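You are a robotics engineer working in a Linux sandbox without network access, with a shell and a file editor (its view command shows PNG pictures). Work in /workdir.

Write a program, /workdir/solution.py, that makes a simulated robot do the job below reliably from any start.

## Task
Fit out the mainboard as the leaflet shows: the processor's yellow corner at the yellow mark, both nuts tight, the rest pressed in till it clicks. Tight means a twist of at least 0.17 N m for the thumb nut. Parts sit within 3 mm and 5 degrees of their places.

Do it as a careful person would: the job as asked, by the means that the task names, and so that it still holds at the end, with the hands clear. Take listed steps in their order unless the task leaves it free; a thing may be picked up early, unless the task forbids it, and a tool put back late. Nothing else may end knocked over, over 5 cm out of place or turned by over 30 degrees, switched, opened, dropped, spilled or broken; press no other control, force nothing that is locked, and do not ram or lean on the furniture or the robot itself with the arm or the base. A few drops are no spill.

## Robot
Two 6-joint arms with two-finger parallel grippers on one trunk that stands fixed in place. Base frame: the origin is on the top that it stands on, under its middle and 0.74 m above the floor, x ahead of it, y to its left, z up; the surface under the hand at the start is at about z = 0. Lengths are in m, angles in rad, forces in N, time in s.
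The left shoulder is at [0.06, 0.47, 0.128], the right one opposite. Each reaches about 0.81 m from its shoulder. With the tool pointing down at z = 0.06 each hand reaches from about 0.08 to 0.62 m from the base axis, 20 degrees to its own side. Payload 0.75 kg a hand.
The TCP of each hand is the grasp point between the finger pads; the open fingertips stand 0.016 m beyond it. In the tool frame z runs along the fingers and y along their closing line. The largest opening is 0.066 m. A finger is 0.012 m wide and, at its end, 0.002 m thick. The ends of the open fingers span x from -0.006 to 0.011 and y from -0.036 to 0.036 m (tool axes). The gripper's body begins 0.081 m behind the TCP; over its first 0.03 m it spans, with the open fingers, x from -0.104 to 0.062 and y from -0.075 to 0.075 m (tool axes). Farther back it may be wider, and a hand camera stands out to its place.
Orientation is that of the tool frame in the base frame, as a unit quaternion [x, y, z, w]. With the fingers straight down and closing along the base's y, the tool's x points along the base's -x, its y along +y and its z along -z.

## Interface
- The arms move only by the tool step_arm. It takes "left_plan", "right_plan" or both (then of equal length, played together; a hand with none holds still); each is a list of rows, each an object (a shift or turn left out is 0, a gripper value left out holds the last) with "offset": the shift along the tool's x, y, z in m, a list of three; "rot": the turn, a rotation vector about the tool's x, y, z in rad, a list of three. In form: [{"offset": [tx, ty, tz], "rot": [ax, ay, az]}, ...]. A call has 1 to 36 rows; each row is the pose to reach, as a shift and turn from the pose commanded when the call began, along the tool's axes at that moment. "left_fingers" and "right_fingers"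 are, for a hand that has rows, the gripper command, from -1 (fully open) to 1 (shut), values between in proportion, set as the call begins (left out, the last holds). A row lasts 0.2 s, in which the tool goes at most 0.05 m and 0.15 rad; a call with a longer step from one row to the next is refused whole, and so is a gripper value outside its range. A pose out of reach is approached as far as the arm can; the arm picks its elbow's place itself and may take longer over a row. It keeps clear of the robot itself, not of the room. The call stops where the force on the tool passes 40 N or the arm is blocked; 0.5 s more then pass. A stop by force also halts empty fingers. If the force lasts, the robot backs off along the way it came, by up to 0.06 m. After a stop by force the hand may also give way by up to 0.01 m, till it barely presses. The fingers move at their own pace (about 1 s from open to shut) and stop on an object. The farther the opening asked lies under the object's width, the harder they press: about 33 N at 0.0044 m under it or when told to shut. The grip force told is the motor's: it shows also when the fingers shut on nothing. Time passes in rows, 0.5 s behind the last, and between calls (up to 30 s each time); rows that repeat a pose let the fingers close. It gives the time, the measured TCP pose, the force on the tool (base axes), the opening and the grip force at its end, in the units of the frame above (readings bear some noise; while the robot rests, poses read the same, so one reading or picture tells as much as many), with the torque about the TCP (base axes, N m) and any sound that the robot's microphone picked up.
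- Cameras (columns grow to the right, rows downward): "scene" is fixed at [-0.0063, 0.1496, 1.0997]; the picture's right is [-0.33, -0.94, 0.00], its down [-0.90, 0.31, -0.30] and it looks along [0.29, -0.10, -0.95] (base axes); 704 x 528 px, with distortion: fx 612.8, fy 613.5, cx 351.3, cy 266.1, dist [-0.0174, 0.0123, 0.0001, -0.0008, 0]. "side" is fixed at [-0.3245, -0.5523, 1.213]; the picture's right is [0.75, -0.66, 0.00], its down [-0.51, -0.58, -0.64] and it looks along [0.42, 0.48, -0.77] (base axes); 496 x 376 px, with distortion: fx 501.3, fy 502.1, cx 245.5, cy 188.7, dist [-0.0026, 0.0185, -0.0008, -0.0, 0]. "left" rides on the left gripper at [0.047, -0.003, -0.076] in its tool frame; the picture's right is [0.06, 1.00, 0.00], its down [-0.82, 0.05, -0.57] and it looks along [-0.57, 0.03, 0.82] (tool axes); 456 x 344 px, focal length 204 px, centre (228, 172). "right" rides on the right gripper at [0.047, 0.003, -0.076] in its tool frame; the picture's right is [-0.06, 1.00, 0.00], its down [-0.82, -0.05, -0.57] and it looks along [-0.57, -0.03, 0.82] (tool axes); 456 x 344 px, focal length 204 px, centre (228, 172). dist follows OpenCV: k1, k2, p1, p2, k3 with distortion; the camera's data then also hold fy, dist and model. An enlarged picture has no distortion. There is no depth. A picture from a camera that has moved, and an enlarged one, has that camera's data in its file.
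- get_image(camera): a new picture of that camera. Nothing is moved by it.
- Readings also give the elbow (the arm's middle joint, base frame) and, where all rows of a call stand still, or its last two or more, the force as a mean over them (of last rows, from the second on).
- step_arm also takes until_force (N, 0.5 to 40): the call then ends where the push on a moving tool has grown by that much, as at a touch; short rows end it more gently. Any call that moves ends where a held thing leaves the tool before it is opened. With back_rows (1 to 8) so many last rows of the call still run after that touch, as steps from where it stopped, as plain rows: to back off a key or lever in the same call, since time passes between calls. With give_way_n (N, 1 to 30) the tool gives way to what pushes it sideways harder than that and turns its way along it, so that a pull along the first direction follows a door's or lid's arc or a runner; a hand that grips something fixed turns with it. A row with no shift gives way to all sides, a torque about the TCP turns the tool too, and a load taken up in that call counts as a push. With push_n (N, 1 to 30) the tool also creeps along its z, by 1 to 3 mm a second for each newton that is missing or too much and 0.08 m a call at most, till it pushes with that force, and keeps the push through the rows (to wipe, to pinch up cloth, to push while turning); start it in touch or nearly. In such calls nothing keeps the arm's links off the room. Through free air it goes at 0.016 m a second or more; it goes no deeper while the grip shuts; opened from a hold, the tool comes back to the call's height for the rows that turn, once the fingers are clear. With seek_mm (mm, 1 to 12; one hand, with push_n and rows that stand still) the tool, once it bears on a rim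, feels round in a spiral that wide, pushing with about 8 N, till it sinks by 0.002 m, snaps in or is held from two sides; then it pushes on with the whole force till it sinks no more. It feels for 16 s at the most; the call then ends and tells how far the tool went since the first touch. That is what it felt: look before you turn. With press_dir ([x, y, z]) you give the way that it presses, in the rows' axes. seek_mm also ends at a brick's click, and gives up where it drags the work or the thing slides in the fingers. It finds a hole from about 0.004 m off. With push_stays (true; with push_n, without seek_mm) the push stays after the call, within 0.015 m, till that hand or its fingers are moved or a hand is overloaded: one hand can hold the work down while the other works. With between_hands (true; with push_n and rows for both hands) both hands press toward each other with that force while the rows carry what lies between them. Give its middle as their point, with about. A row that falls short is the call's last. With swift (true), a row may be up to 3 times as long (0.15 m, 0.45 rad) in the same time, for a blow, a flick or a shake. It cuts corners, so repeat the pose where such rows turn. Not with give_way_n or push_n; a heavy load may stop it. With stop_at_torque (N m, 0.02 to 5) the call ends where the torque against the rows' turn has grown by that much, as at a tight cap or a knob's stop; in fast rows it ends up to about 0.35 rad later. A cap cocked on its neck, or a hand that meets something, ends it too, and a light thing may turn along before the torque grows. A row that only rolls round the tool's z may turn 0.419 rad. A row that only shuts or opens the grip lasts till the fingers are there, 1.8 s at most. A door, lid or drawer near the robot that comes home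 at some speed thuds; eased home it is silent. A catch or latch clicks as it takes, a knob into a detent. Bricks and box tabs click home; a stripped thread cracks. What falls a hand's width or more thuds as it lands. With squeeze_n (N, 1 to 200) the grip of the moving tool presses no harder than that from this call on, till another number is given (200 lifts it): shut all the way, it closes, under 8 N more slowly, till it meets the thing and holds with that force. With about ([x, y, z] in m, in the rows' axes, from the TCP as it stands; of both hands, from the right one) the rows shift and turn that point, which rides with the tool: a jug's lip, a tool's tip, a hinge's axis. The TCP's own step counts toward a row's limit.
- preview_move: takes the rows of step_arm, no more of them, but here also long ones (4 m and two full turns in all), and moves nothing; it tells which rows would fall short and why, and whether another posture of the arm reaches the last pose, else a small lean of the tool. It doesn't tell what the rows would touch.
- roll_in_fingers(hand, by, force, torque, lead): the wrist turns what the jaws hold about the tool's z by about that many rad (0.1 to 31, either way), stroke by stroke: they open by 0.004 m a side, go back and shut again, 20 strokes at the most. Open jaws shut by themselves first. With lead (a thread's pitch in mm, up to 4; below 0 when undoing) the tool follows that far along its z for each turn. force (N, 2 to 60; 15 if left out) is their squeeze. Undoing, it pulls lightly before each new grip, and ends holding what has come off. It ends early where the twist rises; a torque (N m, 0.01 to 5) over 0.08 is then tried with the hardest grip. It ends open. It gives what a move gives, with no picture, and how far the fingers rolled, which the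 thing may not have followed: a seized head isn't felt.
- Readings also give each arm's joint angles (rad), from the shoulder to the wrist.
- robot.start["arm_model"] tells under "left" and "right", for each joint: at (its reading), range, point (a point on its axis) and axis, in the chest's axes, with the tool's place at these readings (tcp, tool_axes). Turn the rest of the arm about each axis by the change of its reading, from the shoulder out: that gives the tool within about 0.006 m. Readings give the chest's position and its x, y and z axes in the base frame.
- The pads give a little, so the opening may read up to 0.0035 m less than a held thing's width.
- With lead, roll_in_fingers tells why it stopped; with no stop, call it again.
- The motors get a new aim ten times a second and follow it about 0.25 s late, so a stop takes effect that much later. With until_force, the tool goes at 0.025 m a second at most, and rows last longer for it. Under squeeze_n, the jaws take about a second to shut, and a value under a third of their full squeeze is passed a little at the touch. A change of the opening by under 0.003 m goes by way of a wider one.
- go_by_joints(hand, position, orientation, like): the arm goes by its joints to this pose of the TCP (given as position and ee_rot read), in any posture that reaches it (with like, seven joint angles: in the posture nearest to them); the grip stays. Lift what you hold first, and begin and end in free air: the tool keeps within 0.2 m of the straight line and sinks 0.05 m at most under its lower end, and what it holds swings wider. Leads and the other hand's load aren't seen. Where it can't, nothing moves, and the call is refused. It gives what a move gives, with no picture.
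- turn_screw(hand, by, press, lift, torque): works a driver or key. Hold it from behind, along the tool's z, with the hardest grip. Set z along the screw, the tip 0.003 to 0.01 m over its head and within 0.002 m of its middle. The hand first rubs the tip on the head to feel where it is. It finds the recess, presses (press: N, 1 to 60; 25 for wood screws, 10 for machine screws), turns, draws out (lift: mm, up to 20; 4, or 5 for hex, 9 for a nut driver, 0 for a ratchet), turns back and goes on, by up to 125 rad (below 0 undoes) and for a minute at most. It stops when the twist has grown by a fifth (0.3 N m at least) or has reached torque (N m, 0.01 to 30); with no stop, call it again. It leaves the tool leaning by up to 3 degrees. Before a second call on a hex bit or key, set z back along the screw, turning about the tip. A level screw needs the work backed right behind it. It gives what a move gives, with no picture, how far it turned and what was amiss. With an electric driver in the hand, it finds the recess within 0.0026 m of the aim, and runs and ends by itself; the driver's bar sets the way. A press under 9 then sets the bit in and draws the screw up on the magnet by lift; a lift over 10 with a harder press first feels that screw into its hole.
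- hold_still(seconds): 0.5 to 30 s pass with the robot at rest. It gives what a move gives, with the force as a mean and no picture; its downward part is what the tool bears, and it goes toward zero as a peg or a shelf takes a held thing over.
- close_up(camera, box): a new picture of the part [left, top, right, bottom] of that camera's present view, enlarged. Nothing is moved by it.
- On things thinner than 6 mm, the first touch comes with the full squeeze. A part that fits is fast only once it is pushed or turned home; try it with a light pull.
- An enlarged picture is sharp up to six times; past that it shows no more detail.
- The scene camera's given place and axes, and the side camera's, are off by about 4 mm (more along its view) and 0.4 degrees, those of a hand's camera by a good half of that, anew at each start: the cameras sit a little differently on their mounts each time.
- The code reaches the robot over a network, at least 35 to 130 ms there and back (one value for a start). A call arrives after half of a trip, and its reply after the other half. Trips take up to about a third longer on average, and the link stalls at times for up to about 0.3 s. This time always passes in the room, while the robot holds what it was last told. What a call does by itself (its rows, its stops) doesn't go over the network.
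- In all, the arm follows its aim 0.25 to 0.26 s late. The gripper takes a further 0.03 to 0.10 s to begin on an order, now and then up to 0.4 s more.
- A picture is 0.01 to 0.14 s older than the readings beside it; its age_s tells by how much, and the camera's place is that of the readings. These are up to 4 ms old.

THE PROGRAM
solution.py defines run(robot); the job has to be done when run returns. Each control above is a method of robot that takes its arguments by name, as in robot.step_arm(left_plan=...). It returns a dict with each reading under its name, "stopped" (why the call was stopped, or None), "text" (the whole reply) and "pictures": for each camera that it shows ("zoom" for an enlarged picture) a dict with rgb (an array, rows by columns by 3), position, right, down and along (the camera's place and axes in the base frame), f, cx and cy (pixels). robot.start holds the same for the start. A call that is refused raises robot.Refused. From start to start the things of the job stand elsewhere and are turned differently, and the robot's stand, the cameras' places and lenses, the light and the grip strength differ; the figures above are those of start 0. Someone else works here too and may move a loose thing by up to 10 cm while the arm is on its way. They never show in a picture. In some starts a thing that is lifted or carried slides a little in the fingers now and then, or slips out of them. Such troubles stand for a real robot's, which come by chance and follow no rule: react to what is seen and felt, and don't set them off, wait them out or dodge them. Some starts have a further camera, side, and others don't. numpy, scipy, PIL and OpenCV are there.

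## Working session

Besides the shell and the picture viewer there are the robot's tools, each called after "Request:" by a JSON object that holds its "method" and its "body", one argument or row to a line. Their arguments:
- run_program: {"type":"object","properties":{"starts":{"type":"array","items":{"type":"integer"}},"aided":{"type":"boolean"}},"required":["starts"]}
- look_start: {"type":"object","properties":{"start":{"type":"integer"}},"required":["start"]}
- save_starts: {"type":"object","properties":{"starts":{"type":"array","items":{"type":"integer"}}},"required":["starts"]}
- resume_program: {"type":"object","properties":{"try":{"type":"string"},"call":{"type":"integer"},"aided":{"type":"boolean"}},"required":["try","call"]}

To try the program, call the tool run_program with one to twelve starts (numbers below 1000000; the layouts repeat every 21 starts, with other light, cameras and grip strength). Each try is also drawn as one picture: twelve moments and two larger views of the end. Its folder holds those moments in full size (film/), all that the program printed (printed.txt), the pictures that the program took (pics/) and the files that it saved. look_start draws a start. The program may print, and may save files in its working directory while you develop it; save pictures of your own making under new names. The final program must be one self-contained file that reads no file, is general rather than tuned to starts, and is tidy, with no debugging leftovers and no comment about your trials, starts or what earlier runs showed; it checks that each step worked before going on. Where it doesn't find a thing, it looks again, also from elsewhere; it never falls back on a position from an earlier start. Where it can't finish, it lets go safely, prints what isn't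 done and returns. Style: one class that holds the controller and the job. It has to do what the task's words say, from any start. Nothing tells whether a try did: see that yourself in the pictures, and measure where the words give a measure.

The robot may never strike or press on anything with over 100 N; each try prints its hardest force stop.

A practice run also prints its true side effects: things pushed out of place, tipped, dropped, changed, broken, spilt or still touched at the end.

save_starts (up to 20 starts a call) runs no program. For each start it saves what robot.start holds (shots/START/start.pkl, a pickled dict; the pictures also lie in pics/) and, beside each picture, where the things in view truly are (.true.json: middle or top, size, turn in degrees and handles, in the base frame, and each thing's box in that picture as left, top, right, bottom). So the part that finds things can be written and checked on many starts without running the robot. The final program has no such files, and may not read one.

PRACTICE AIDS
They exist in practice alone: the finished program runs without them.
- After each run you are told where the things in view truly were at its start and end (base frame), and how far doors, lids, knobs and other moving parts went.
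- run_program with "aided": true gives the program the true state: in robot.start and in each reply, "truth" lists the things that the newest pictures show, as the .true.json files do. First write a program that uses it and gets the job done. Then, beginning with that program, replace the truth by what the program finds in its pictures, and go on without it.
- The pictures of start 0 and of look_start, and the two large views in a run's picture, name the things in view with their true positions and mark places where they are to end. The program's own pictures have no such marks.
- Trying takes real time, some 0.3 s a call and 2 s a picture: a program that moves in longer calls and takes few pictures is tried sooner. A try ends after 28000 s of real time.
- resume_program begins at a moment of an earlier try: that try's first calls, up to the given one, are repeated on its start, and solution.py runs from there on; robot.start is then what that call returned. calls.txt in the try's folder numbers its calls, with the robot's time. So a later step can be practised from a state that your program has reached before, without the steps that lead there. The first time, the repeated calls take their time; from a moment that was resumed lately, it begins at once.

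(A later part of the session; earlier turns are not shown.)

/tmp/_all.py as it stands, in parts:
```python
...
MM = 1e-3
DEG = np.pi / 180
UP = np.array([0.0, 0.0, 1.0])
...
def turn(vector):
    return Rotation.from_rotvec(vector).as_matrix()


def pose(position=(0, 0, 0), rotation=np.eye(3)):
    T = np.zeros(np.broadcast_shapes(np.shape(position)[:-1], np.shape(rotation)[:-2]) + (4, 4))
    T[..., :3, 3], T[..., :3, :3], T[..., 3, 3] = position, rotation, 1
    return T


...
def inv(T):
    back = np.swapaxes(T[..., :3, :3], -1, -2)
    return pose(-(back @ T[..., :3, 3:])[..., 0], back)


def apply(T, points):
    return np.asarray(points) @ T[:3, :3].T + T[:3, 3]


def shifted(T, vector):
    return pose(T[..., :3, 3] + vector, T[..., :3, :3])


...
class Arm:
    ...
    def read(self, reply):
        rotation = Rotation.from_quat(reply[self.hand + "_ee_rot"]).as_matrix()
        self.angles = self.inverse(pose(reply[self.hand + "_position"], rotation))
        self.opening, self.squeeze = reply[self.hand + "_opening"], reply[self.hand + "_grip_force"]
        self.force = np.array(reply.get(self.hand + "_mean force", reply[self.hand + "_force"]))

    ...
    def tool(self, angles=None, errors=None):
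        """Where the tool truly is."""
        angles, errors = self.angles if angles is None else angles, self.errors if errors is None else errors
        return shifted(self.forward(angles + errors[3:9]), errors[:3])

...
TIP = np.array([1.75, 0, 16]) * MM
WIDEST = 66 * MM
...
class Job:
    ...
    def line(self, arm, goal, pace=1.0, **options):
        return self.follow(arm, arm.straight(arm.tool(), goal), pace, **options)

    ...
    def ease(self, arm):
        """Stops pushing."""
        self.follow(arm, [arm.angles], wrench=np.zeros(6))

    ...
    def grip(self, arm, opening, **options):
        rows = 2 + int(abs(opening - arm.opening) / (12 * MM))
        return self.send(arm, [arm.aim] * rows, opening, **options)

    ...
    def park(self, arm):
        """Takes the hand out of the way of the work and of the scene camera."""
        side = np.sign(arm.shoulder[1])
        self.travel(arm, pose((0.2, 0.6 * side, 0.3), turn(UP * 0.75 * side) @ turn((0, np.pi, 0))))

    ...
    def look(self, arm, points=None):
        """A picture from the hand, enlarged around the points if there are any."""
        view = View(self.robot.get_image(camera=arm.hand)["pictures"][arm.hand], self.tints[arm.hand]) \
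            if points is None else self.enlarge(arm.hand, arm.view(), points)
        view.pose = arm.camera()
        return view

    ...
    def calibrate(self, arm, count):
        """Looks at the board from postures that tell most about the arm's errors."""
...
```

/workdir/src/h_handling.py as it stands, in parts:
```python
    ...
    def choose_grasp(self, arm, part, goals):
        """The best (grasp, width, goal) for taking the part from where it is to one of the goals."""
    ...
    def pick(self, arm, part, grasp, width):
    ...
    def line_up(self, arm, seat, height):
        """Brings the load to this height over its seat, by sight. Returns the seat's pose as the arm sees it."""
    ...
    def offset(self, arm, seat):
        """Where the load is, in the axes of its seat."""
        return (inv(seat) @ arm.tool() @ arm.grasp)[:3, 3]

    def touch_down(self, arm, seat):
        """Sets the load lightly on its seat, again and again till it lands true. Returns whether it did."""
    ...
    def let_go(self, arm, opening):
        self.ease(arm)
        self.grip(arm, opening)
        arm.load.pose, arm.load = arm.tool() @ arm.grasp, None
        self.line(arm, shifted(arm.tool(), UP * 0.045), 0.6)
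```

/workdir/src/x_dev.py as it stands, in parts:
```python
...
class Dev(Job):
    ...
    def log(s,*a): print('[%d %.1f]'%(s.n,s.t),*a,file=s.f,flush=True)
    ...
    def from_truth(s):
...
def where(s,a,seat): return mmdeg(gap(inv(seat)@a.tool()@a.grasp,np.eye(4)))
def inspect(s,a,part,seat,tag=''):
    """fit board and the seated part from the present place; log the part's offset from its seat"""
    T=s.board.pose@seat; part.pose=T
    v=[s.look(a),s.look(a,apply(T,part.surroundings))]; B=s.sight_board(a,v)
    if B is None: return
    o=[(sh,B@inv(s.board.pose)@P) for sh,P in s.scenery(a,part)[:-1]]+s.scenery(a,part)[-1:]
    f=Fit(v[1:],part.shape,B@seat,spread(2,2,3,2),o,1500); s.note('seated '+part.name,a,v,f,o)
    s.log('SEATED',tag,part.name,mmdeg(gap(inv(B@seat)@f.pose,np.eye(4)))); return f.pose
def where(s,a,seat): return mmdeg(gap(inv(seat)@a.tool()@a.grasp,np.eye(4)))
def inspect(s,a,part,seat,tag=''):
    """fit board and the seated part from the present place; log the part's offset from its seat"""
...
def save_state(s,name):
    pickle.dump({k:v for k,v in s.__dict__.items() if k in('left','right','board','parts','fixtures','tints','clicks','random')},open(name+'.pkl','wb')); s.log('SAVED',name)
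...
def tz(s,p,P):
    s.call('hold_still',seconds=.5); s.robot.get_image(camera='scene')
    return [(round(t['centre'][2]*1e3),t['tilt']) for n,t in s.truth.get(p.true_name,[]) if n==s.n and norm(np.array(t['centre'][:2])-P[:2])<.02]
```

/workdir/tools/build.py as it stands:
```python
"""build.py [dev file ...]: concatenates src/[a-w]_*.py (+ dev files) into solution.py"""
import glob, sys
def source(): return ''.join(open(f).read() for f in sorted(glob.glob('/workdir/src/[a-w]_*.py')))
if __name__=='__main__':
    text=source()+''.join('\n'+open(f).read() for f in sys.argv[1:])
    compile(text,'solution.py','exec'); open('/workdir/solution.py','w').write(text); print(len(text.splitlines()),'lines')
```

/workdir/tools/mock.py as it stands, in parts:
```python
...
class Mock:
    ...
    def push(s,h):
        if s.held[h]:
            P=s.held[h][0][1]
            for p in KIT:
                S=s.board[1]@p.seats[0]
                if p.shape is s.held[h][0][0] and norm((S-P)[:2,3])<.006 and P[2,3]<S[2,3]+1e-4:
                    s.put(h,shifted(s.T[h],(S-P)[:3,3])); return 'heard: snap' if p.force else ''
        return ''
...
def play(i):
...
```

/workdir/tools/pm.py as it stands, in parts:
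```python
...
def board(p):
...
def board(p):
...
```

```bash
cd /workdir; cat src/h_handling.py src/x_dev.py; cat /tmp/x5.py; cat /tmp/x3.py; ls tools
```

```text
    # ------------------------------------------------------------ handling

    def strain(self, arm, T):
        """How awkward it is to bring the tool down to T; infinite where the arm cannot."""
        angles = arm.solve(T)
        room = np.minimum(arm.room(angles), arm.room(arm.solve(shifted(T, UP * 0.05))))
        return np.where(room > 0.04, abs(angles[..., 3]) + abs(angles[..., 5]) / 4 + 0.1 / (abs(room) + 0.05), np.inf)

    def elbow_room(self, part, T, width):
        """The opening that keeps the fingers best clear of the part and all else at T, and by how much."""
        openings = np.minimum(width + np.array([16, 12, 8, 5]) * MM, WIDEST)
        clear = [min((opening - width) / 2, self.clearance(apply(T, hand_skin(opening, 5)), 8 * MM, part, part.stand))
                 for opening in openings]
        return openings[np.argmax(clear)], max(clear)

    def choose_grasp(self, arm, part, goals):
        """The best (grasp, width, goal) for taking the part from where it is to one of the goals."""
        grasps, widths, costs = map(np.array, zip(*part.grasps))
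        costs = costs + self.strain(arm, part.pose @ grasps)
        costs = np.array([costs + self.strain(arm, goal @ grasps) for goal in goals])
        best, choice = np.inf, None
        for g, k in zip(*np.unravel_index(np.argsort(costs, None)[:150], costs.shape)):
            if costs[g, k] >= best:
                break
            cost = costs[g, k]
            for T in (part.pose, goals[g]):
                clear = self.elbow_room(part, T @ grasps[k], widths[k])[1]
                cost += max(0, 4 * MM - clear) / (2 * MM) if clear > -1.5 * MM else np.inf
            if cost < best:
                best, choice = cost, (grasps[k], widths[k], goals[g])
        return choice

    def pick(self, arm, part, grasp, width):
        opening = self.elbow_room(part, part.pose @ grasp, width)[0]
        self.travel(arm, shifted(part.pose @ grasp, UP * 0.05), WIDEST)
        if not self.sight_part(arm, part, spread(6, 6, 0.4, 0.1)):
            raise Trouble("it is not where it was seen")
        above = shifted(part.pose @ grasp, UP * (part.shape.high[2] - apply(grasp, TIP)[2] + 6 * MM))
        self.line(arm, above, opening=opening)
        self.sight_part(arm, part, spread(2, 2, 0.4, 0.1))
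        self.line(arm, part.pose @ grasp, 0.4)
        self.settle(arm, part.pose @ grasp, 1.0 * MM, 2)
        self.log('at grasp', mmdeg(gap(part.pose @ grasp, arm.tool())))
        self.grip(arm, 0)
        self.log('gripped', arm.opening, arm.squeeze, 'width', width)
        if arm.opening < width - 6 * MM:
            raise Trouble("the fingers shut on nothing")
        arm.load, arm.grasp = part, inv(arm.tool()) @ part.pose
        self.line(arm, shifted(arm.tool(), UP * 0.05), 0.5)

    def line_up(self, arm, seat, height):
        """Brings the load to this height over its seat, by sight. Returns the seat's pose as the arm sees it."""
        part = arm.load
        self.travel(arm, shifted(self.board.pose @ seat, UP * (height + 0.025)) @ inv(arm.grasp))
        for k in range(2):
            near = apply(arm.tool() @ arm.grasp, part.surroundings)
            views = [self.look(arm), self.look(arm, np.vstack([near, apply(self.board.pose @ seat, part.surroundings)]))]
            old = arm.grasp
            if not self.sight_load(arm, views[1]):
                raise Trouble("it is no longer in the fingers")
            self.log('grasp change', mmdeg(gap(arm.grasp, old)))
            board = self.sight_board(arm, views)
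            if board is None:
                raise Trouble("the board is not where it was seen")
            goal = shifted(board @ seat, UP * height) @ inv(arm.grasp)
            self.log('off', mmdeg(gap(goal, arm.tool())))
            self.line(arm, goal, 0.5)
            self.settle(arm, goal)
        self.log('off', mmdeg(gap(goal, arm.tool())))
        return board @ seat

    def offset(self, arm, seat):
        """Where the load is, in the axes of its seat."""
        return (inv(seat) @ arm.tool() @ arm.grasp)[:3, 3]

    def touch_down(self, arm, seat):
        """Sets the load lightly on its seat, again and again till it lands true. Returns whether it did."""
        part, lead, clicks = arm.load, np.zeros(3), self.clicks
        for _ in range(5):
            over, under = (shifted(seat, lead + UP * (part.rim + z * MM)) @ inv(arm.grasp) for z in (4, -2.5))
            if over[2, 3] > arm.tool()[2, 3] + 2 * MM:
                self.line(arm, shifted(arm.tool(), UP * (over[2, 3] - arm.tool()[2, 3])), 0.4)
                self.line(arm, over, 0.4)
            self.line(arm, under, 0.12, wrench=np.zeros(6))
            miss = self.offset(arm, seat)
            self.log('touch', where(self, arm, seat), arm.force)
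            if self.clicks > clicks or abs(miss[:2]).max() < 0.9 * MM:
                return True
            lead[:2] -= 0.4 * (seat[:3, :3] @ miss)[:2]
        return False

    def press_in(self, arm, seat):
        """Presses the load in from where it has touched down, till it clicks. Returns whether it has entered."""
        part, clicks, top = arm.load, self.clicks, self.offset(arm, seat)[2]
        size = (part.shape.high - part.shape.low)[:2]
        sway = seat[:3, :2].T * np.maximum(size / size.max(), 0.4)[:, None] * np.clip(size.max() / 0.025, 1.5, 4)
        arm.jolted = True
        for force in np.linspace(5, part.force, 1 + int(np.ceil((part.force - 5) / 7))):
            here = arm.tool() @ arm.grasp
            stopped = self.push(arm, pose(here[:3, 3] - UP * MM, seat[:3, :3]) @ inv(arm.grasp), force, sway)
            miss = self.offset(arm, seat)
            self.log('  bear', force, where(self, arm, seat), arm.force, tz(self, part, seat[:3, 3]))
            entered = miss[2] < max(top - 1.2 * MM, part.rim - 2.5 * MM) and abs(miss[:2]).max() < 3 * MM
            if self.clicks > clicks or stopped or miss[2] < -2 * MM or (force > 17 and not entered):
                break
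        self.ease(arm)
        return entered or self.clicks > clicks

    def press_home(self, arm, part, seat):
        """Presses on the part's top with both fingertips, which also levels it. Returns whether it went home."""
        thumbs, opening, _ = min(part.thumbs, key=lambda way: way[2] + self.strain(arm, part.pose @ way[0]))
        self.travel(arm, shifted(self.board.pose @ seat @ thumbs, UP * 0.03), opening)
        board = self.sight_board(arm, [self.look(arm)])
        if board is None:
            raise Trouble("the board is not where it was seen")
        goal, clicks = board @ seat @ thumbs, self.clicks
        self.line(arm, shifted(goal, UP * 9 * MM), 0.5)
        self.settle(arm, shifted(goal, UP * 9 * MM))
        self.line(arm, goal, 0.12, wrench=np.zeros(6))
        start = arm.tool()
        for force in np.linspace(8, part.force, 4):
            here = arm.tool()
            stopped = self.push(arm, pose(np.r_[start[:2, 3], here[2, 3] - MM], goal[:3, :3]), force, np.zeros((2, 3)))
            miss = gap(arm.tool(), goal)[:3]
            self.log('  thumbs', force, mmdeg(gap(arm.tool(), goal)), arm.force, tz(self, part, (board @ seat)[:3, 3]))
            if self.clicks > clicks or stopped or norm(miss[:2]) > 4 * MM:
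                break
        self.ease(arm)
        self.line(arm, shifted(arm.tool(), UP * 0.04), 0.6)
        return self.clicks > clicks

    def let_go(self, arm, opening):
        self.ease(arm)
        self.grip(arm, opening)
        arm.load.pose, arm.load = arm.tool() @ arm.grasp, None
        self.line(arm, shifted(arm.tool(), UP * 0.045), 0.6)
import pickle, time, os, traceback
np.set_printoptions(precision=2,suppress=True,linewidth=220)
LEAF=Shape([taper(block(0,0,193,420,0,0,"hidden"),block(0,0,8,420,265,265,"hidden"))])
POLE=Shape([disc(0,0,48,0,30,"hidden"),disc(0,0,20,30,500,"hidden")])
def truth_pose(t):
    c=np.array(t['centre']); R=turn(UP*t['yaw']*DEG)@turn([t['tilt']*DEG,0,0])
    return pose(c-R@[0,0,t['size'][2]/2],R)
class Dev(Job):
    def __init__(s,robot):
        super().__init__(robot); s.f=open('log.txt','w'); s.notes=[]; s.n=0; s.t=robot.start['time']; s.calls=[]; s.truth={}; s.quiet=True
        class R:
            def __getattr__(_,name):
                if name in('start','Refused'): return getattr(robot,name)
                def f(**k):
                    r=getattr(robot,name)(**k); s.n+=1; s.t=r.get('time',s.t); s.last=r
                    if name in('get_image','close_up') and 'heard' in r.get('text',''): s.log('IMAGE heard',r['text'][-200:])
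                    for t in r.get('truth') or []: s.truth.setdefault(t['name'],[]).append((s.n,t))
                    return r
                return f
        s.robot=R()
    def log(s,*a): print('[%d %.1f]'%(s.n,s.t),*a,file=s.f,flush=True)
    def call(s,control,**k):
        r=super().call(control,**k)
        s.calls.append((s.n,control,{a:b for a,b in k.items() if 'plan' not in a},s.left.aim.copy(),s.left.angles.copy(),s.left.force,r['text']))
        extra=[l for l in r['text'].splitlines() if not l.startswith(('left_','right_','time','chest','truth','left joints allow','right joints allow','stops so far'))]
        if extra or r['stopped']: s.log('  reply',control,r['stopped'],'|',' '.join(extra)[:400])
        return r
    def note(s,what,arm,views,fit,others):
        s.notes.append(dict(n=s.n,what=what,hand=arm and arm.hand,views=[(np.clip(v.rgb,0,255).astype(np.uint8),v.f,v.centre,v.pose.copy()) for v in views],pose=fit.pose,score=fit.score,
            others=[([k for k,v in globals().items() if v is sh] or [sh.solids],T) for sh,T in others],tool=arm and arm.tool(),angles=arm and arm.angles,opening=arm and arm.opening))
        s.log('fit',len(s.notes)-1,what,'score %.2f count %d'%(fit.score,fit.count),'sd',np.sqrt(np.diag(fit.covariance))/np.r_[[MM]*3,[DEG]*3])
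    def from_truth(s):
        T={}
        import sys; sys.path.insert(0,'/workdir/tools'); from lay import layout
        c=[t for t in s.robot.start['truth'] if t['name'] in('processor cooler','cooler fan','chip heat sink')][0]
        L=[l for l in map(layout,range(20)) if any(norm(np.array(t['centre'])-c['centre'])<.002 and t['name']==c['name'] for t in l)][0]
        for t in L: T.setdefault(t['name'],[]).append(t)
        s.board.pose=truth_pose(T['mainboard test rig'][0]); s.board.pose[2,3]=0
        names={'processor':'processor','cooler':'processor cooler','nut':'thumb nut','beeper':'beeper','fan':'cooler fan','module':'memory module','network card':'network card','sound card':'sound card','sink':'chip heat sink','stick':'boot stick'}
        for p in s.parts:
            n=[v for k,v in names.items() if p.name.endswith(k)][0]
            if T.get(n): p.pose=truth_pose(T[n].pop()); p.true_name=n
        s.fixtures+=[Thing('leaflet',LEAF,flat_pose(.61,.2)),Thing('pole',POLE,np.eye(4))]
        if s.parts[0].pose is not None: s.fixtures.append(Thing('rest',REST,s.parts[0].pose)); s.parts[0].stand=s.fixtures[-1]
        H=s.parts[-1].pose@pose((-.046,-.03,-.005)); s.fixtures.append(Thing('holder',HOLDER,H))
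    def dump(s):
        if "MOCK" in globals(): return
        pickle.dump(dict(notes=s.notes,calls=s.calls,truth=s.truth),open('log.pkl','wb'))
def mmdeg(g): return g/np.r_[[MM]*3,[DEG]*3]
def run(robot):
    s=Dev(robot)
    try: experiment(s)
    except Exception: s.log(traceback.format_exc()); print("CRASH")
    s.dump()

def where(s,a,seat): return mmdeg(gap(inv(seat)@a.tool()@a.grasp,np.eye(4)))
def inspect(s,a,part,seat,tag=''):
    """fit board and the seated part from the present place; log the part's offset from its seat"""
    T=s.board.pose@seat; part.pose=T
    v=[s.look(a),s.look(a,apply(T,part.surroundings))]; B=s.sight_board(a,v)
    if B is None: return
    o=[(sh,B@inv(s.board.pose)@P) for sh,P in s.scenery(a,part)[:-1]]+s.scenery(a,part)[-1:]
    f=Fit(v[1:],part.shape,B@seat,spread(2,2,3,2),o,1500); s.note('seated '+part.name,a,v,f,o)
    s.log('SEATED',tag,part.name,mmdeg(gap(inv(B@seat)@f.pose,np.eye(4)))); return f.pose
def where(s,a,seat): return mmdeg(gap(inv(seat)@a.tool()@a.grasp,np.eye(4)))
def inspect(s,a,part,seat,tag=''):
    """fit board and the seated part from the present place; log the part's offset from its seat"""
    T=s.board.pose@seat; part.pose=T
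    v=[s.look(a),s.look(a,apply(T,part.surroundings))]; B=s.sight_board(a,v)
    if B is None: return
    o=[(sh,B@inv(s.board.pose)@P) for sh,P in s.scenery(a,part)[:-1]]+s.scenery(a,part)[-1:]
    f=Fit(v[1:],part.shape,B@seat,spread(2,2,3,2),o,1500); s.note('seated '+part.name,a,v,f,o)
    tr=[t for n,t in s.truth.get(part.true_name,[]) if n==s.n and norm(np.array(t['centre'][:2])-T[:2,3])<.015]
    s.log('SEATED',tag,part.name,mmdeg(gap(inv(B@seat)@f.pose,np.eye(4))),tr and (tr[0]['centre'],tr[0]['yaw'],tr[0]['tilt'])); return f.pose
def save_state(s,name):
    pickle.dump({k:v for k,v in s.__dict__.items() if k in('left','right','board','parts','fixtures','tints','clicks','random')},open(name+'.pkl','wb')); s.log('SAVED',name)
def revive(robot,run,i):
    """a Dev for resume_program from the end of an earlier run"""
    import sys; sys.path.insert(0,'/workdir/tools'); from lay import layout
    class F:
        start=pickle.load(open(f'/workdir/shots/{i}/start.pkl','rb'))
        def __getattr__(_,n): return getattr(robot,n)
    F.start['truth']=layout(i); s=Dev(F()); s.from_truth()
    s.call('hold_still',seconds=.5); L=pickle.load(open(f'/workdir/runs/{run}/log.pkl','rb')); s.left.aim=L['calls'][-1][3]; s.right.aim=s.right.angles-s.right.sag
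    return s
def tz(s,p,P):
    s.call('hold_still',seconds=.5); s.robot.get_image(camera='scene')
    return [(round(t['centre'][2]*1e3),t['tilt']) for n,t in s.truth.get(p.true_name,[]) if n==s.n and norm(np.array(t['centre'][:2])-P[:2])<.02]
def experiment(s):
    s.from_truth(); a=s.left
    s.park(s.right); s.calibrate(a,6); s.log('errors',a.errors*1e3)
    for i,p in enumerate(s.parts[6:10]):
        if p.pose is None or abs(p.pose[2,2])<.9: continue
        try:
            c=s.choose_grasp(a,p,[s.board.pose@x for x in p.seats])
            if c is None: s.log('NO GRASP',p.name); continue
            G,w,goal=c; seat=inv(s.board.pose)@goal; s.log('=====',p.name,'tilt',np.degrees(np.arccos(-G[2,2])),apply(G,TIP)*1e3)
            s.pick(a,p,G,w)
            for k in range(3):
                S=s.line_up(a,seat,p.rim+.005); n=s.clicks
                if s.touch_down(a,S) and (s.clicks>n or s.press_in(a,S)): break
                s.log('RETRY',tz(s,p,S[:3,3])); s.ease(a); s.line(a,shifted(a.tool(),UP*.03),.3)
            else: s.log('FAILED'); return
            s.let_go(a,min(w+.005,WIDEST)); s.grip(a,WIDEST); inspect(s,a,p,seat)
            if s.clicks==n: s.press_home(a,p,seat); inspect(s,a,p,seat)
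        except Trouble as e:
            s.log('TROUBLE',e); 
            if a.load: return
def experiment(s):
    s.from_truth(); a=s.left
    s.park(s.right); s.calibrate(a,6); s.log('errors',a.errors*1e3)
    for p in s.parts:
        if 'nut' in p.name or p.pose is None or abs(p.pose[2,2])<.9: continue
        try:
            c=s.choose_grasp(a,p,[s.board.pose@x for x in p.seats])
            if c is None: s.log('NO GRASP',p.name); continue
            G,w,goal=c; seat=inv(s.board.pose)@goal; s.log('=====',p.name,'tilt',np.degrees(np.arccos(-G[2,2])))
            s.pick(a,p,G,w); n=s.clicks
            for wander in(0,.0006,.001):
                S=s.line_up(a,seat,p.rim+.005)
                if s.insert(a,S,4,wander): break
                s.line(a,shifted(a.tool(),UP*.02))
            else: s.log('FAILED')
            if p.name=='first memory module' and s.clicks>n:
                s.ease(a); b=a.aim.copy(); s.stiff=[]
                for j in range(6):
                    for d in(1,-1,0):
                        s.send(a,[b+np.eye(6)[j]*d*[.03,.012,.012,.03,.02,.06][j]]*2); s.log('STIFF',j,d,(a.aim-a.angles)*1e3,gap(a.forward(a.angles+1e-6*np.eye(6)),a.forward(a.angles))/1e-6@np.r_[s.last['left_force'],s.last['left_torque']])
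            s.let_go(a,min(w+.005,WIDEST))
            if p.force and s.clicks==n: s.press_home(a,p,S)
            s.grip(a,WIDEST); inspect(s,a,p,seat)
        except Trouble as e:
            s.log('TROUBLE',e); 
            if a.load: return
__pycache__
base0.py
build.py
err.py
fix.pkl
kin0.py
lay.py
lg.sh
lib.py
mock.py
mont.py
nv.py
parts.py
plot.py
pm.py
rc.py
rect.py
sh.py
```

View /workdir/start0/pics/000_scene.png

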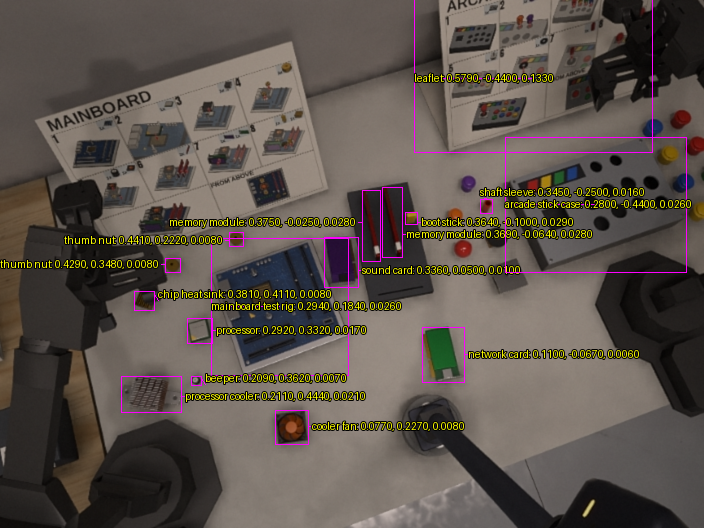

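```bash
cd /workdir; python3 - <<'E'
import re
p='src/h_handling.py'; s=open(p).read()
new='''    def lower(self, arm, seat, force=4):
        """Lets the load down from where it has touched, as far as it goes under a light push. Returns its height."""
        sway, height = np.eye(3)[:2] * 1.5, self.offset(arm, seat)[2]
        for _ in range(8):
            here = arm.tool() @ arm.grasp
            goal = pose(here[:3, 3] - UP * np.clip(height + 2 * MM, 2 * MM, 6 * MM), seat[:3, :3]) @ inv(arm.grasp)
            self.line(arm, goal, 0.12, wrench=np.zeros(6))
            if self.offset(arm, seat)[2] > height - 1.5 * MM:
                self.push(arm, goal, force, sway)
            before, height = height, self.offset(arm, seat)[2]
            self.log('  lower', where(self, arm, seat), arm.force, tz(self, arm.load, seat[:3, 3]))
            if height > before - 1.5 * MM:
                break
        self.ease(arm)
        return height

    def press_in('''
s=s.replace("    def press_in(",new,1); open(p,'w').write(s)
p='src/x_dev.py'; s=open(p).read()
i=s.index('def where'); j=s.index('def where',i+10); s=s[:i]+s[j:]
s=s.replace("return [(round(t['centre'][2]*1e3),t['tilt']) for","return [(round(t['centre'][2]*1e3),t['tilt'],t['yaw']) for")
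open(p,'w').write(s)
E
cat > /tmp/x6.py <<'E'
def experiment(s):
    s.from_truth(); a=s.left
    s.park(s.right); s.calibrate(a,6); s.log('errors',a.errors*1e3)
    for i,p in enumerate(s.parts[:3]):
        try:
            c=s.choose_grasp(a,p,[s.board.pose@x for x in p.seats])
            if c is None: s.log('NO GRASP',p.name); return
            G,w,goal=c; seat=inv(s.board.pose)@goal; s.log('=====',p.name,'tilt',np.degrees(np.arccos(-G[2,2])),apply(G,TIP)*1e3)
            s.pick(a,p,G,w)
            for k in range(4):
                S=s.line_up(a,seat,p.rim+.005)
                if i==2: save_state(s,'nut%d'%k)
                if s.touch_down(a,S) and s.lower(a,S)<max(p.rim-.004,.0035): break
                if i==2: break
                s.log('RETRY',tz(s,p,S[:3,3])); s.line(a,shifted(a.tool(),UP*.03),.3)
            else: s.log('FAILED'); return
            if i==2:
                s.S=S; save_state(s,'touch')
                for k in range(3):
                    b=a.aim.copy()
                    s.play(a,[b+np.eye(6)[5]*.15*j for j in(1,2,2)]); s.log('roll',where(s,a,S),a.force,s.last['left_torque'],tz(s,p,S[:3,3]))
                    s.lower(a,S@pose(rotation=turn(UP*where(s,a,S)[5]*DEG)))
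                s.grip(a,w+.005); s.log('open',tz(s,p,S[:3,3])); s.look(a,apply(S,p.surroundings)); return
            s.let_go(a,min(w+.005,WIDEST)); s.grip(a,WIDEST); inspect(s,a,p,seat)
        except Trouble as e:
            s.log('TROUBLE',e); return
E
python3 tools/build.py src/x_dev.py /tmp/x6.py; cat /tmp/sum.sh; cat tools/lg.sh; timeout 300 python3 tools/mock.py 4 12 17 7 2>&1 | tail -5; for i in 4 12 17 7; do grep -E "=====|NO GRASP|TROUBLE|FAILED|Error" /tmp/mock$i/log.txt | cut -c1-150; done
```

```text
1161 lines
cd /workdir; OMP_NUM_THREADS=1 python3 tools/mock.py "$@" | grep -v ^mock; for i in "$@"; do echo $i $(grep -E "===|TROU|NO |Error" /tmp/mock$i/log.txt | sed 's/\[[^]]*\]//; s/=====//; s/tilt \([0-9]*\).*/\1/; s/memory module/ram/; s/TROUBLE the fingers.*//') | cut -c1-250; done
# lg.sh run pattern [cut] : compact log
grep -E "$2" /workdir/runs/$1/log.txt | grep -v "None | stops so far" | sed 's/^\[\([0-9]*\) [0-9.]*\]/\1/; s/ count [0-9]* sd.*//; s/\([0-9]\.[0-9]\)[0-9]*/\1/g; s/  */ /g; s/\[ /[/g; s/ \]/]/g; s/reply step_arm//; s/the commanded pose is now the measured one//g; s/stops so far.*//' | sed "s,stopped in row,stop,; s,(left hand),,"| cut -c1-${3:-120}
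mock 4 sim 48 s, cpu 1 s
mock 12 sim 39 s, cpu 1 s
mock 17 sim 46 s, cpu 1 s
mock 7 sim 41 s, cpu 1 s
[19 35.6] ===== processor tilt 0.0 [0.  0.  2.6]
[25 48.0] TROUBLE the fingers shut on nothing
[19 27.4] ===== processor tilt 0.0 [0.  0.  2.6]
[25 38.6] TROUBLE the fingers shut on nothing
[20 34.0] ===== processor tilt 0.0 [0.  0.  2.6]
[26 46.2] TROUBLE the fingers shut on nothing
[20 32.6] ===== processor tilt 0.0 [0.  0.  2.6]
[26 41.0] TROUBLE the fingers shut on nothing
```

```bash
cd /workdir; cat tools/mock.py; cat tools/build.py; tail -5 /tmp/mock4/log.txt | cut -c1-200
```

```text
"""mock.py start... : runs solution.py against a kinematic stand-in (oracle vision, no physics); for logic and planning only"""
import sys, os, pickle, time, glob, json, numpy as np
sys.path.insert(0,'/workdir/tools'); from lay import layout
src=open('/workdir/solution.py').read(); G={'__name__':'sol'}; exec(compile(src,'/workdir/solution.py','exec'),G); globals().update({k:v for k,v in G.items() if k!='__name__'})
SH={'processor':PROCESSOR,'processor cooler':COOLER,'thumb nut':NUT,'beeper':BEEPER,'cooler fan':FAN,'memory module':MEMORY,'network card':NETWORK_CARD,'sound card':SOUND_CARD,'chip heat sink':SINK,'boot stick':STICK,'mainboard test rig':BOARD,'card holder':HOLDER}
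def tpose(t):
    R=turn(UP*t['yaw']*DEG)@turn([t['tilt']*DEG,0,0]); return pose(np.array(t['centre'])-R@[0,0,t['size'][2]/2],R)
KIT=kit()
class Mock:
    class Refused(Exception): pass
    def __init__(s,i):
        s.start=pickle.load(open(f'/workdir/shots/{i}/start.pkl','rb')); s.start['truth']=layout(i); s.t=0; s.n=0
        s.arm={h:Arm(h,s.start) for h in('left','right')}; s.T={h:a.forward(a.angles) for h,a in s.arm.items()}; s.open={h:.066 for h in s.arm}; s.held={h:None for h in s.arm}
        s.cmd={h:a.forward(a.angles-np.array([0,.014,.01,0,0,0])) for h,a in s.arm.items()}
        s.things=[[SH[t['name']],tpose(t),t['name']] for t in s.start['truth'] if t['name'] in SH]
        s.board=[x for x in s.things if x[0] is BOARD][0]; s.board[1][2,3]=0
    def reply(s,text='',stopped=None):
        r={'time':s.t,'stopped':stopped,'text':text}
        for h,T in s.T.items():
            r.update({h+'_position':list(T[:3,3]),h+'_ee_rot':list(Rotation.from_matrix(T[:3,:3]).as_quat()),h+'_opening':s.open[h],h+'_grip_force':30*bool(s.held[h]),h+'_force':[0,0,0],h+'_torque':[0,0,0]})
        return r
    def put(s,h,T):
        s.T[h]=T
        if s.held[h]: s.held[h][0][1]=T@s.held[h][1]
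    def fingers(s,h,o):
        T=s.T[h]
        if s.held[h]:
            if o>s.open[h]: s.held[h]=None; s.open[h]=o
            return
        for x in s.things:
            if x[0] in(BOARD,HOLDER): continue
            L=inv(x[1])@T; w=0
            for dz in(.012,.008):
              for sg in(1,-1):
                far,_=x[0].cast(apply(L,[.002,sg*s.open[h]/2,dz]),np.array([L[:3,:3]@[0,-sg,0]]))
                if far[0]<s.open[h]: w=max(w,2*(s.open[h]/2-far[0]))
            if w>o: s.open[h]=w; s.held[h]=(x,inv(T)@x[1]); return
        s.open[h]=o
    def step_arm(s,**k):
        text=''; stopped=None
        for h in s.arm:
            rows=k.get(h+'_plan')
            if not rows: continue
            if not 1<=len(rows)<=36: raise s.Refused('rows')
            if h+'_fingers' in k: s.fingers(h,.033*(1-k[h+'_fingers']))
            T0=s.cmd[h]; prev=T0; m=3 if k.get('swift') else 1
            for row in rows:
                A=pose(k.get('about',(0,0,0))); T=T0@A@pose(row.get('offset',(0,0,0)),turn(row.get('rot',(0,0,0))))@inv(A); g=gap(inv(prev)@T,np.eye(4))
                if norm(g[:3])>.05*m or (norm(g[3:])>.15*m and not(norm(g[3:5])<1e-3 and abs(g[5])<.419)): raise s.Refused('long step %s'%g)
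                a=s.arm[h]; q=a.inverse(T)
                if (q<a.low).any() or (q>a.high).any() or norm(gap(a.forward(q),T))>1e-3: text='out of reach %s'%q; break
                s.cmd[h]=T; s.put(h,a.forward(np.clip(a.inverse(s.T[h]),q+np.array([0,.014,.01,0,0,0])-a.PLAY,q+np.array([0,.014,.01,0,0,0])+a.PLAY))); prev=T; s.t+=.2
            text+=s.push(h)
            if 'until_force' in k: stopped='touch'
        s.t+=.6; return s.reply(text,stopped)
    def push(s,h):
        if s.held[h]:
            P=s.held[h][0][1]
            for p in KIT:
                S=s.board[1]@p.seats[0]
                if p.shape is s.held[h][0][0] and norm((S-P)[:2,3])<.006 and P[2,3]<S[2,3]+1e-4:
                    s.put(h,shifted(s.T[h],(S-P)[:3,3])); return 'heard: snap' if p.force else ''
        return ''
    def hold_still(s,seconds): s.t+=seconds; return s.reply()
    def roll_in_fingers(s,hand,**k): s.t+=5; s.held[hand]=None; s.open[hand]=.032; return s.reply('the twist rose')
    def pic(s,camera):
        p=dict(s.start['pictures'][camera])
        if camera in s.arm: C=s.T[camera]@s.arm[camera].mount; p.update(position=C[:3,3],right=C[:3,0],down=C[:3,1],along=C[:3,2])
        return p
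    def get_image(s,camera): return {'pictures':{camera:s.pic(camera)}}
    def close_up(s,camera,box): return {'pictures':{'zoom':s.pic(camera)}}
def play(i):
    m=Mock(i)
    class Oracle:
        def __init__(s,views,shape,guess,spread,others=(),tries=0):
            c=[x[1] for x in m.things if x[0] is shape and norm((x[1]-guess)[:3,3])<.03]; s.pose=guess; s.score=.8*bool(c); s.count=99; s.state=np.zeros(spread.shape[1]); s.covariance=np.diag([.2*MM]*3+[.2*DEG]*3)**2
            if c:
                T=min(c,key=lambda T:norm((T-guess)[:3,3])); n={NUT:12,BEEPER:12,FAN:4,SINK:2,COOLER:2,STICK:2}.get(shape,1)
                s.pose=min((T@flat_pose(0,0,0,2*np.pi*k/n) for k in range(n)),key=lambda T:norm(gap(T,guess)[3:]))
    G['Fit']=Oracle; G['MOCK']=m; os.makedirs(f'/tmp/mock{i}',exist_ok=True); os.chdir(f'/tmp/mock{i}'); t=time.time(); G['run'](m)
    print('mock',i,'sim %.0f s, cpu %.0f s'%(m.t,time.time()-t)); return m
if __name__=='__main__':
    for i in sys.argv[1:]: play(int(i))
"""build.py [dev file ...]: concatenates src/[a-w]_*.py (+ dev files) into solution.py"""
import glob, sys
def source(): return ''.join(open(f).read() for f in sorted(glob.glob('/workdir/src/[a-w]_*.py')))
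if __name__=='__main__':
    text=source()+''.join('\n'+open(f).read() for f in sys.argv[1:])
    compile(text,'solution.py','exec'); open('/workdir/solution.py','w').write(text); print(len(text.splitlines()),'lines')
[21 43.2] fit 6 processor score 0.80 count 99 sd [0.2 0.2 0.2 0.2 0.2 0.2]
[23 45.2] fit 7 processor score 0.80 count 99 sd [0.2 0.2 0.2 0.2 0.2 0.2]
[24 46.4] at grasp [-0. -0.  0. -0. -0.  0.]
[25 48.0] gripped 0.0 0 width 0.03
[25 48.0] TROUBLE the fingers shut on nothing
```

```bash
cd /workdir; sed -i 's/for dz in(.012,.008)/for dz in(.015,.012,.008)/' tools/mock.py; bash /tmp/sum.sh 4 12 17 7
```

```text
CRASH
CRASH
CRASH
CRASH
4 processor 0 cooler 0 first nut 0 _pickle.PicklingError: Can't pickle <class 'sol.Arm'>: import of module 'sol' failed
12 processor 0 cooler 0 first nut 0 _pickle.PicklingError: Can't pickle <class 'sol.Arm'>: import of module 'sol' failed
17 processor 0 cooler 0 first nut 0 _pickle.PicklingError: Can't pickle <class 'sol.Arm'>: import of module 'sol' failed
7 processor 0 cooler 0 first nut 0 _pickle.PicklingError: Can't pickle <class 'sol.Arm'>: import of module 'sol' failed
```

Request:
{"method": "run_program", "body": {
  "starts": [4,12,17,7],
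  "aided": true
}}

```text
start 4: the program ran to its end; ended at 54 s after 25 calls; force stops 0; side effects: none; picture: runs/028_start4/film.png
truly, at the start (base frame, m): mainboard test rig middle [0.269, 0.185, 0.026], turned -89.0 degrees; processor middle [0.285, 0.343, 0.017], turned -80.0 degrees; processor cooler middle [0.297, 0.481, 0.021], turned -97.0 degrees; thumb nut middle [0.473, 0.323, 0.008], turned -121.0 degrees; thumb nut middle [0.434, 0.432, 0.008], turned 133.0 degrees; cooler fan middle [0.525, 0.468, 0.008], turned 151.0 degrees; memory module middle [0.388, 0.02, 0.028], turned -96.0 degrees; memory module middle [0.384, -0.02, 0.028], turned -96.0 degrees; network card middle [0.296, 0.0, 0.038], turned -96.0 degrees; sound card middle [0.393, -0.106, 0.006], turned -180.0 degrees; chip heat sink middle [0.419, 0.348, 0.008], turned 28.0 degrees; boot stick middle [0.38, -0.055, 0.029], turned -96.0 degrees; beeper middle [0.072, 0.245, 0.007], turned 167.0 degrees; card holder middle [0.355, -0.007, 0.008], turned -96.0 degrees; ball top middle [0.334, -0.145, 0.016], turned -96.0 degrees; small orange button middle [0.395, -0.185, 0.015], turned -90.0 degrees
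truly, at the end (base frame, m): mainboard test rig middle [0.269, 0.185, 0.026], turned -89.0 degrees; processor middle [0.285, 0.343, 0.017], turned -80.0 degrees; processor cooler middle [0.297, 0.481, 0.021], turned -97.0 degrees; thumb nut middle [0.473, 0.323, 0.008], turned -121.0 degrees; thumb nut middle [0.434, 0.432, 0.008], turned 133.0 degrees; cooler fan middle [0.525, 0.468, 0.008], turned 151.0 degrees; memory module middle [0.388, 0.02, 0.028], turned -96.0 degrees; memory module middle [0.384, -0.02, 0.028], turned -96.0 degrees; network card middle [0.296, 0.0, 0.038], turned -96.0 degrees; sound card middle [0.393, -0.106, 0.006], turned -180.0 degrees; chip heat sink middle [0.419, 0.348, 0.008], turned 28.0 degrees; boot stick middle [0.38, -0.055, 0.029], turned -96.0 degrees; beeper middle [0.072, 0.245, 0.007], turned 167.0 degrees; processor rest middle [0.285, 0.343, 0.007], turned -80.0 degrees; label feeder middle [0.246, 0.645, 0.038], turned -90.0 degrees; address label middle [0.203, 0.645, 0.075], turned -90.0 degrees

start 12: the program ran to its end; ended at 45 s after 25 calls; force stops 0; side effects: none; picture: runs/028_start12/film.png
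truly, at the start (base frame, m): mainboard test rig middle [0.347, 0.144, 0.026], turned 2.0 degrees; processor middle [0.186, 0.354, 0.017], turned -63.0 degrees; processor cooler middle [0.298, 0.417, 0.021], turned -86.0 degrees; thumb nut middle [0.36, 0.319, 0.008], turned 170.0 degrees; thumb nut middle [0.458, 0.347, 0.008], turned 109.0 degrees; cooler fan middle [0.45, 0.473, 0.008], turned -121.0 degrees; memory module middle [0.378, -0.014, 0.028], turned -88.0 degrees; memory module middle [0.379, -0.053, 0.028], turned -88.0 degrees; network card middle [0.197, 0.183, 0.006], turned -90.0 degrees; sound card middle [0.249, -0.047, 0.038], turned -88.0 degrees; chip heat sink middle [0.269, 0.497, 0.008], turned 0.0 degrees; boot stick middle [0.38, -0.089, 0.029], turned -88.0 degrees; beeper middle [0.243, 0.33, 0.007], turned -40.0 degrees; arcade stick case middle [0.33, -0.44, 0.026], turned -90.0 degrees; leaflet middle [0.629, -0.44, 0.133], turned -90.0 degrees; shaft sleeve middle [0.395, -0.25, 0.016], turned -90.0 degrees
truly, at the end (base frame, m): mainboard test rig middle [0.347, 0.144, 0.026], turned 2.0 degrees; processor middle [0.186, 0.354, 0.017], turned -63.0 degrees; processor cooler middle [0.298, 0.417, 0.021], turned -86.0 degrees; thumb nut middle [0.36, 0.319, 0.008], turned 170.0 degrees; thumb nut middle [0.458, 0.347, 0.008], turned 109.0 degrees; cooler fan middle [0.45, 0.473, 0.008], turned -121.0 degrees; memory module middle [0.378, -0.014, 0.028], turned -88.0 degrees; memory module middle [0.379, -0.053, 0.028], turned -88.0 degrees; network card middle [0.197, 0.183, 0.006], turned -90.0 degrees; sound card middle [0.249, -0.047, 0.038], turned -88.0 degrees; chip heat sink middle [0.269, 0.497, 0.008], turned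 0.0 degrees; boot stick middle [0.38, -0.089, 0.029], turned -88.0 degrees; beeper middle [0.243, 0.33, 0.007], turned -40.0 degrees; processor rest middle [0.186, 0.354, 0.007], turned -63.0 degrees; address label middle [0.203, 0.645, 0.075], turned -90.0 degrees; label feeder middle [0.246, 0.645, 0.038], turned -90.0 degrees

start 17: the program ran to its end; ended at 55 s after 27 calls; force stops 0; side effects: none; picture: runs/028_start17/film.png
truly, at the start (base frame, m): mainboard test rig middle [0.25, 0.235, 0.026], turned -172.0 degrees; processor middle [0.268, 0.427, 0.017], turned -82.0 degrees; processor cooler middle [0.447, 0.264, 0.021], turned -30.0 degrees; thumb nut middle [0.486, 0.389, 0.008], turned -80.0 degrees; thumb nut middle [0.379, 0.537, 0.008], turned 63.0 degrees; cooler fan middle [0.253, 0.502, 0.008], turned -72.0 degrees; memory module middle [0.407, 0.012, 0.028], turned -93.0 degrees; memory module middle [0.405, -0.028, 0.028], turned -93.0 degrees; network card middle [0.168, 0.008, 0.006], turned 47.0 degrees; sound card middle [0.276, -0.009, 0.038], turned -93.0 degrees; chip heat sink middle [0.42, 0.483, 0.008], turned 93.0 degrees; boot stick middle [0.403, -0.064, 0.029], turned -93.0 degrees; beeper middle [0.489, 0.433, 0.007], turned 125.0 degrees; arcade stick case middle [0.33, -0.39, 0.026], turned -90.0 degrees; leaflet middle [0.629, -0.39, 0.133], turned -90.0 degrees; processor rest middle [0.268, 0.427, 0.007], turned -82.0 degrees
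truly, at the end (base frame, m): mainboard test rig middle [0.25, 0.235, 0.026], turned -172.0 degrees; processor middle [0.268, 0.427, 0.017], turned -82.0 degrees; processor cooler middle [0.447, 0.264, 0.021], turned -30.0 degrees; thumb nut middle [0.486, 0.389, 0.008], turned -80.0 degrees; thumb nut middle [0.379, 0.537, 0.008], turned 63.0 degrees; cooler fan middle [0.253, 0.502, 0.008], turned -72.0 degrees; memory module middle [0.407, 0.012, 0.028], turned -93.0 degrees; memory module middle [0.405, -0.028, 0.028], turned -93.0 degrees; network card middle [0.168, 0.008, 0.006], turned 47.0 degrees; sound card middle [0.276, -0.009, 0.038], turned -93.0 degrees; chip heat sink middle [0.42, 0.483, 0.008], turned 93.0 degrees; boot stick middle [0.403, -0.064, 0.029], turned -93.0 degrees; beeper middle [0.489, 0.433, 0.007], turned 125.0 degrees; processor rest middle [0.268, 0.427, 0.007], turned -82.0 degrees; label feeder middle [0.246, 0.695, 0.038], turned -90.0 degrees; address label middle [0.203, 0.695, 0.075], turned -90.0 degrees

start 7: the program ran to its end; ended at 163 s after 130 calls; force stops 0; side effects: rig nut1 is still touched; picture: runs/028_start7/film.png
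truly, at the start (base frame, m): mainboard test rig middle [0.33, 0.17, 0.026], turned -90.0 degrees; processor middle [0.303, 0.368, 0.017], turned -126.0 degrees; processor cooler middle [0.137, 0.108, 0.021], turned 42.0 degrees; thumb nut middle [0.383, 0.35, 0.008], turned -132.0 degrees; thumb nut middle [0.293, 0.428, 0.008], turned 119.0 degrees; cooler fan middle [0.497, 0.454, 0.008], turned -167.0 degrees; memory module middle [0.412, -0.016, 0.028], turned -91.0 degrees; memory module middle [0.411, -0.056, 0.028], turned -91.0 degrees; network card middle [0.222, -0.09, 0.006], turned -120.0 degrees; sound card middle [0.461, 0.095, 0.011], turned -80.0 degrees; chip heat sink middle [0.174, 0.339, 0.008], turned 6.0 degrees; boot stick middle [0.41, -0.092, 0.029], turned -91.0 degrees; beeper middle [0.474, 0.179, 0.007], turned -134.0 degrees; card holder middle [0.381, -0.045, 0.008], turned -91.0 degrees; ball top middle [0.33, -0.175, 0.016], turned -90.0 degrees; small orange button middle [0.395, -0.185, 0.015], turned -90.0 degrees
truly, at the end (base frame, m): mainboard test rig middle [0.33, 0.17, 0.026], turned -90.0 degrees; processor middle [0.352, 0.192, 0.026], turned -90.0 degrees; processor cooler middle [0.353, 0.191, 0.05], turned 90.0 degrees; thumb nut middle [0.383, 0.35, 0.008], turned -132.0 degrees; thumb nut middle [0.394, 0.192, 0.066], turned 119.0 degrees; cooler fan middle [0.497, 0.454, 0.008], turned -167.0 degrees; memory module middle [0.412, -0.016, 0.028], turned -91.0 degrees; memory module middle [0.411, -0.056, 0.028], turned -91.0 degrees; network card middle [0.222, -0.09, 0.006], turned -120.0 degrees; sound card middle [0.462, 0.096, 0.01], turned -80.0 degrees; chip heat sink middle [0.174, 0.339, 0.008],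 turned 6.0 degrees; boot stick middle [0.41, -0.092, 0.029], turned -91.0 degrees; beeper middle [0.474, 0.179, 0.007], turned -134.0 degrees; processor rest middle [0.302, 0.369, 0.007], turned -126.0 degrees; leaflet middle [0.621, 0.126, 0.133], turned -93.0 degrees; card holder middle [0.381, -0.045, 0.008], turned -91.0 degrees
CRASH
```

```bash
cd /workdir; for i in 4 12 17; do tail -n 7 runs/028_start$i/log.txt | cut -c1-170; echo; done; bash tools/lg.sh 028_start7 "====|touch|lower|roll|open|SEATED|Error|reply|gripped" 170 | head -50
```

```text
[19 39.7] errors [   0.85    2.15    1.73   -5.15    4.49    0.71   -7.09   -9.55 -114.56    1.91   -2.51   -2.76    2.12   -2.59   -1.54]
[19 39.7] ===== processor tilt 0.0 [0.  0.  2.6]
[21 48.1] fit 6 processor score 0.73 count 397 sd [0.05 0.13 0.44 0.1  0.1  0.11]
[23 50.2] fit 7 processor score 0.62 count 368 sd [0.05 0.17 0.42 0.1  0.1  0.13]
[24 51.8] at grasp [ 0.26 -0.29  0.54 -0.13 -0.21  0.1 ]
[25 54.0] gripped 0.0 23.2 width 0.03
[25 54.0] TROUBLE the fingers shut on nothing

[19 32.0] errors [ -8.21   2.91   0.13  19.79  -2.93   0.71 -63.15 -41.04 -34.68   4.15   1.47  -2.78  -3.25  -2.1   -0.9 ]
[19 32.0] ===== processor tilt 0.0 [0.  0.  2.6]
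[21 39.0] fit 6 processor score 0.71 count 400 sd [0.06 0.13 0.43 0.1  0.1  0.12]
[23 41.1] fit 7 processor score 0.72 count 382 sd [0.07 0.13 0.33 0.09 0.1  0.12]
[24 42.6] at grasp [ 0.32  0.51  0.17 -0.22 -0.44  0.27]
[25 44.9] gripped 0.0 18.6 width 0.03
[25 44.9] TROUBLE the fingers shut on nothing

[20 43.1] errors [ 6.11 -0.9   0.12 -4.77  3.78  1.89 21.98 30.89 40.2  -1.79 -0.21  3.92  1.23  2.92  0.74]
[20 43.1] ===== processor tilt 0.0 [0.  0.  2.6]
[22 48.0] fit 6 processor score 0.64 count 423 sd [0.04 0.1  0.34 0.1  0.1  0.11]
[24 50.1] fit 7 processor score 0.52 count 384 sd [0.04 0.11 0.24 0.1  0.1  0.13]
[26 52.5] at grasp [ 0.78 -0.08 -0.29 -0.04 -0.   -0.09]
[27 54.6] gripped 0.0 25.9 width 0.03
[27 54.6] TROUBLE the fingers shut on nothing

20 ===== processor tilt 0.0 [0. 0. 2.6]
28 gripped 0.0 21.2 width 0.0
43 touch [-0.1 -0.0 2.8 0.1 -0.1 -0.2] [0. -0.2 2.]
47 lower [0.1 0.2 2.4 0.4 -0.2 0.1] [-2.6 3.2 11.7] [(27, 0, -90.0)]
54 SEATED processor [0.3 0.2 -0.3 0.9 0.8 0.0] ([0.3, 0.1, 0.0], -90.0, 0)
54 ===== cooler tilt 0.0 [0. 0. 22.]
62 gripped 0.0 21.2 width 0.0
76 touch [-1.2 -1.4 19.3 -0.2 0.2 0.0] [-0.1 -0.7 0.4]
79 touch [0.3 1.0 21.0 -0.0 0.1 0.1] [1.6 0.2 1.]
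82 touch [-0.1 -0.3 20. -0.2 0.1 0.0] [0.4 -0.6 1.2]
85 lower [-0.8 -1.3 16.1 -0.2 0.1 0.0] [0.2 -1.2 0.8] [(66, 1, 90.0)]
88 lower [-0.8 -1.2 12.5 -0.2 0.1 0.0] [0.5 0. 1.1] [(62, 1, 90.0)]
91 lower [-1.0 -1.3 9.3 -0.1 0.1 0.0] [0.1 -0.3 0.8] [(59, 1, 90.0)]
94 lower [-1.1 -1.3 5.2 -0.2 0.2 -0.1] [-1. -0.6 1.1] [(55, 1, 90.0)]
97 lower [-1.0 -1.1 0.6 -0.2 0.2 -0.1] [-0.3 1.8 0.2] [(51, 1, 90.0)]
101 lower [-0.9 -1.3 0.1 -0.1 0.0 0.0] [-2.9 3.2 2.4] [(50, 0, 90.0)]
108 SEATED cooler [-0.9 -1.1 0.7 0.2 -0.0 0.1] ([0.3, 0.1, 0.0], 90.0, 0)
108 ===== first nut tilt 0.0 [0. 0. 10.5]
116 gripped 0.0 20.8 width 0.0
 pickle.dump({k:v for k,v in s.__dict__.items() if k in('left','right','board','parts','fixtures','tints','clicks','random')},open(name+'.pkl','wb')); s.log('SAVED',name)
_pickle.PicklingError: Can't pickle <class '<run_path>.Arm'>: import of module '<run_path>' failed
```

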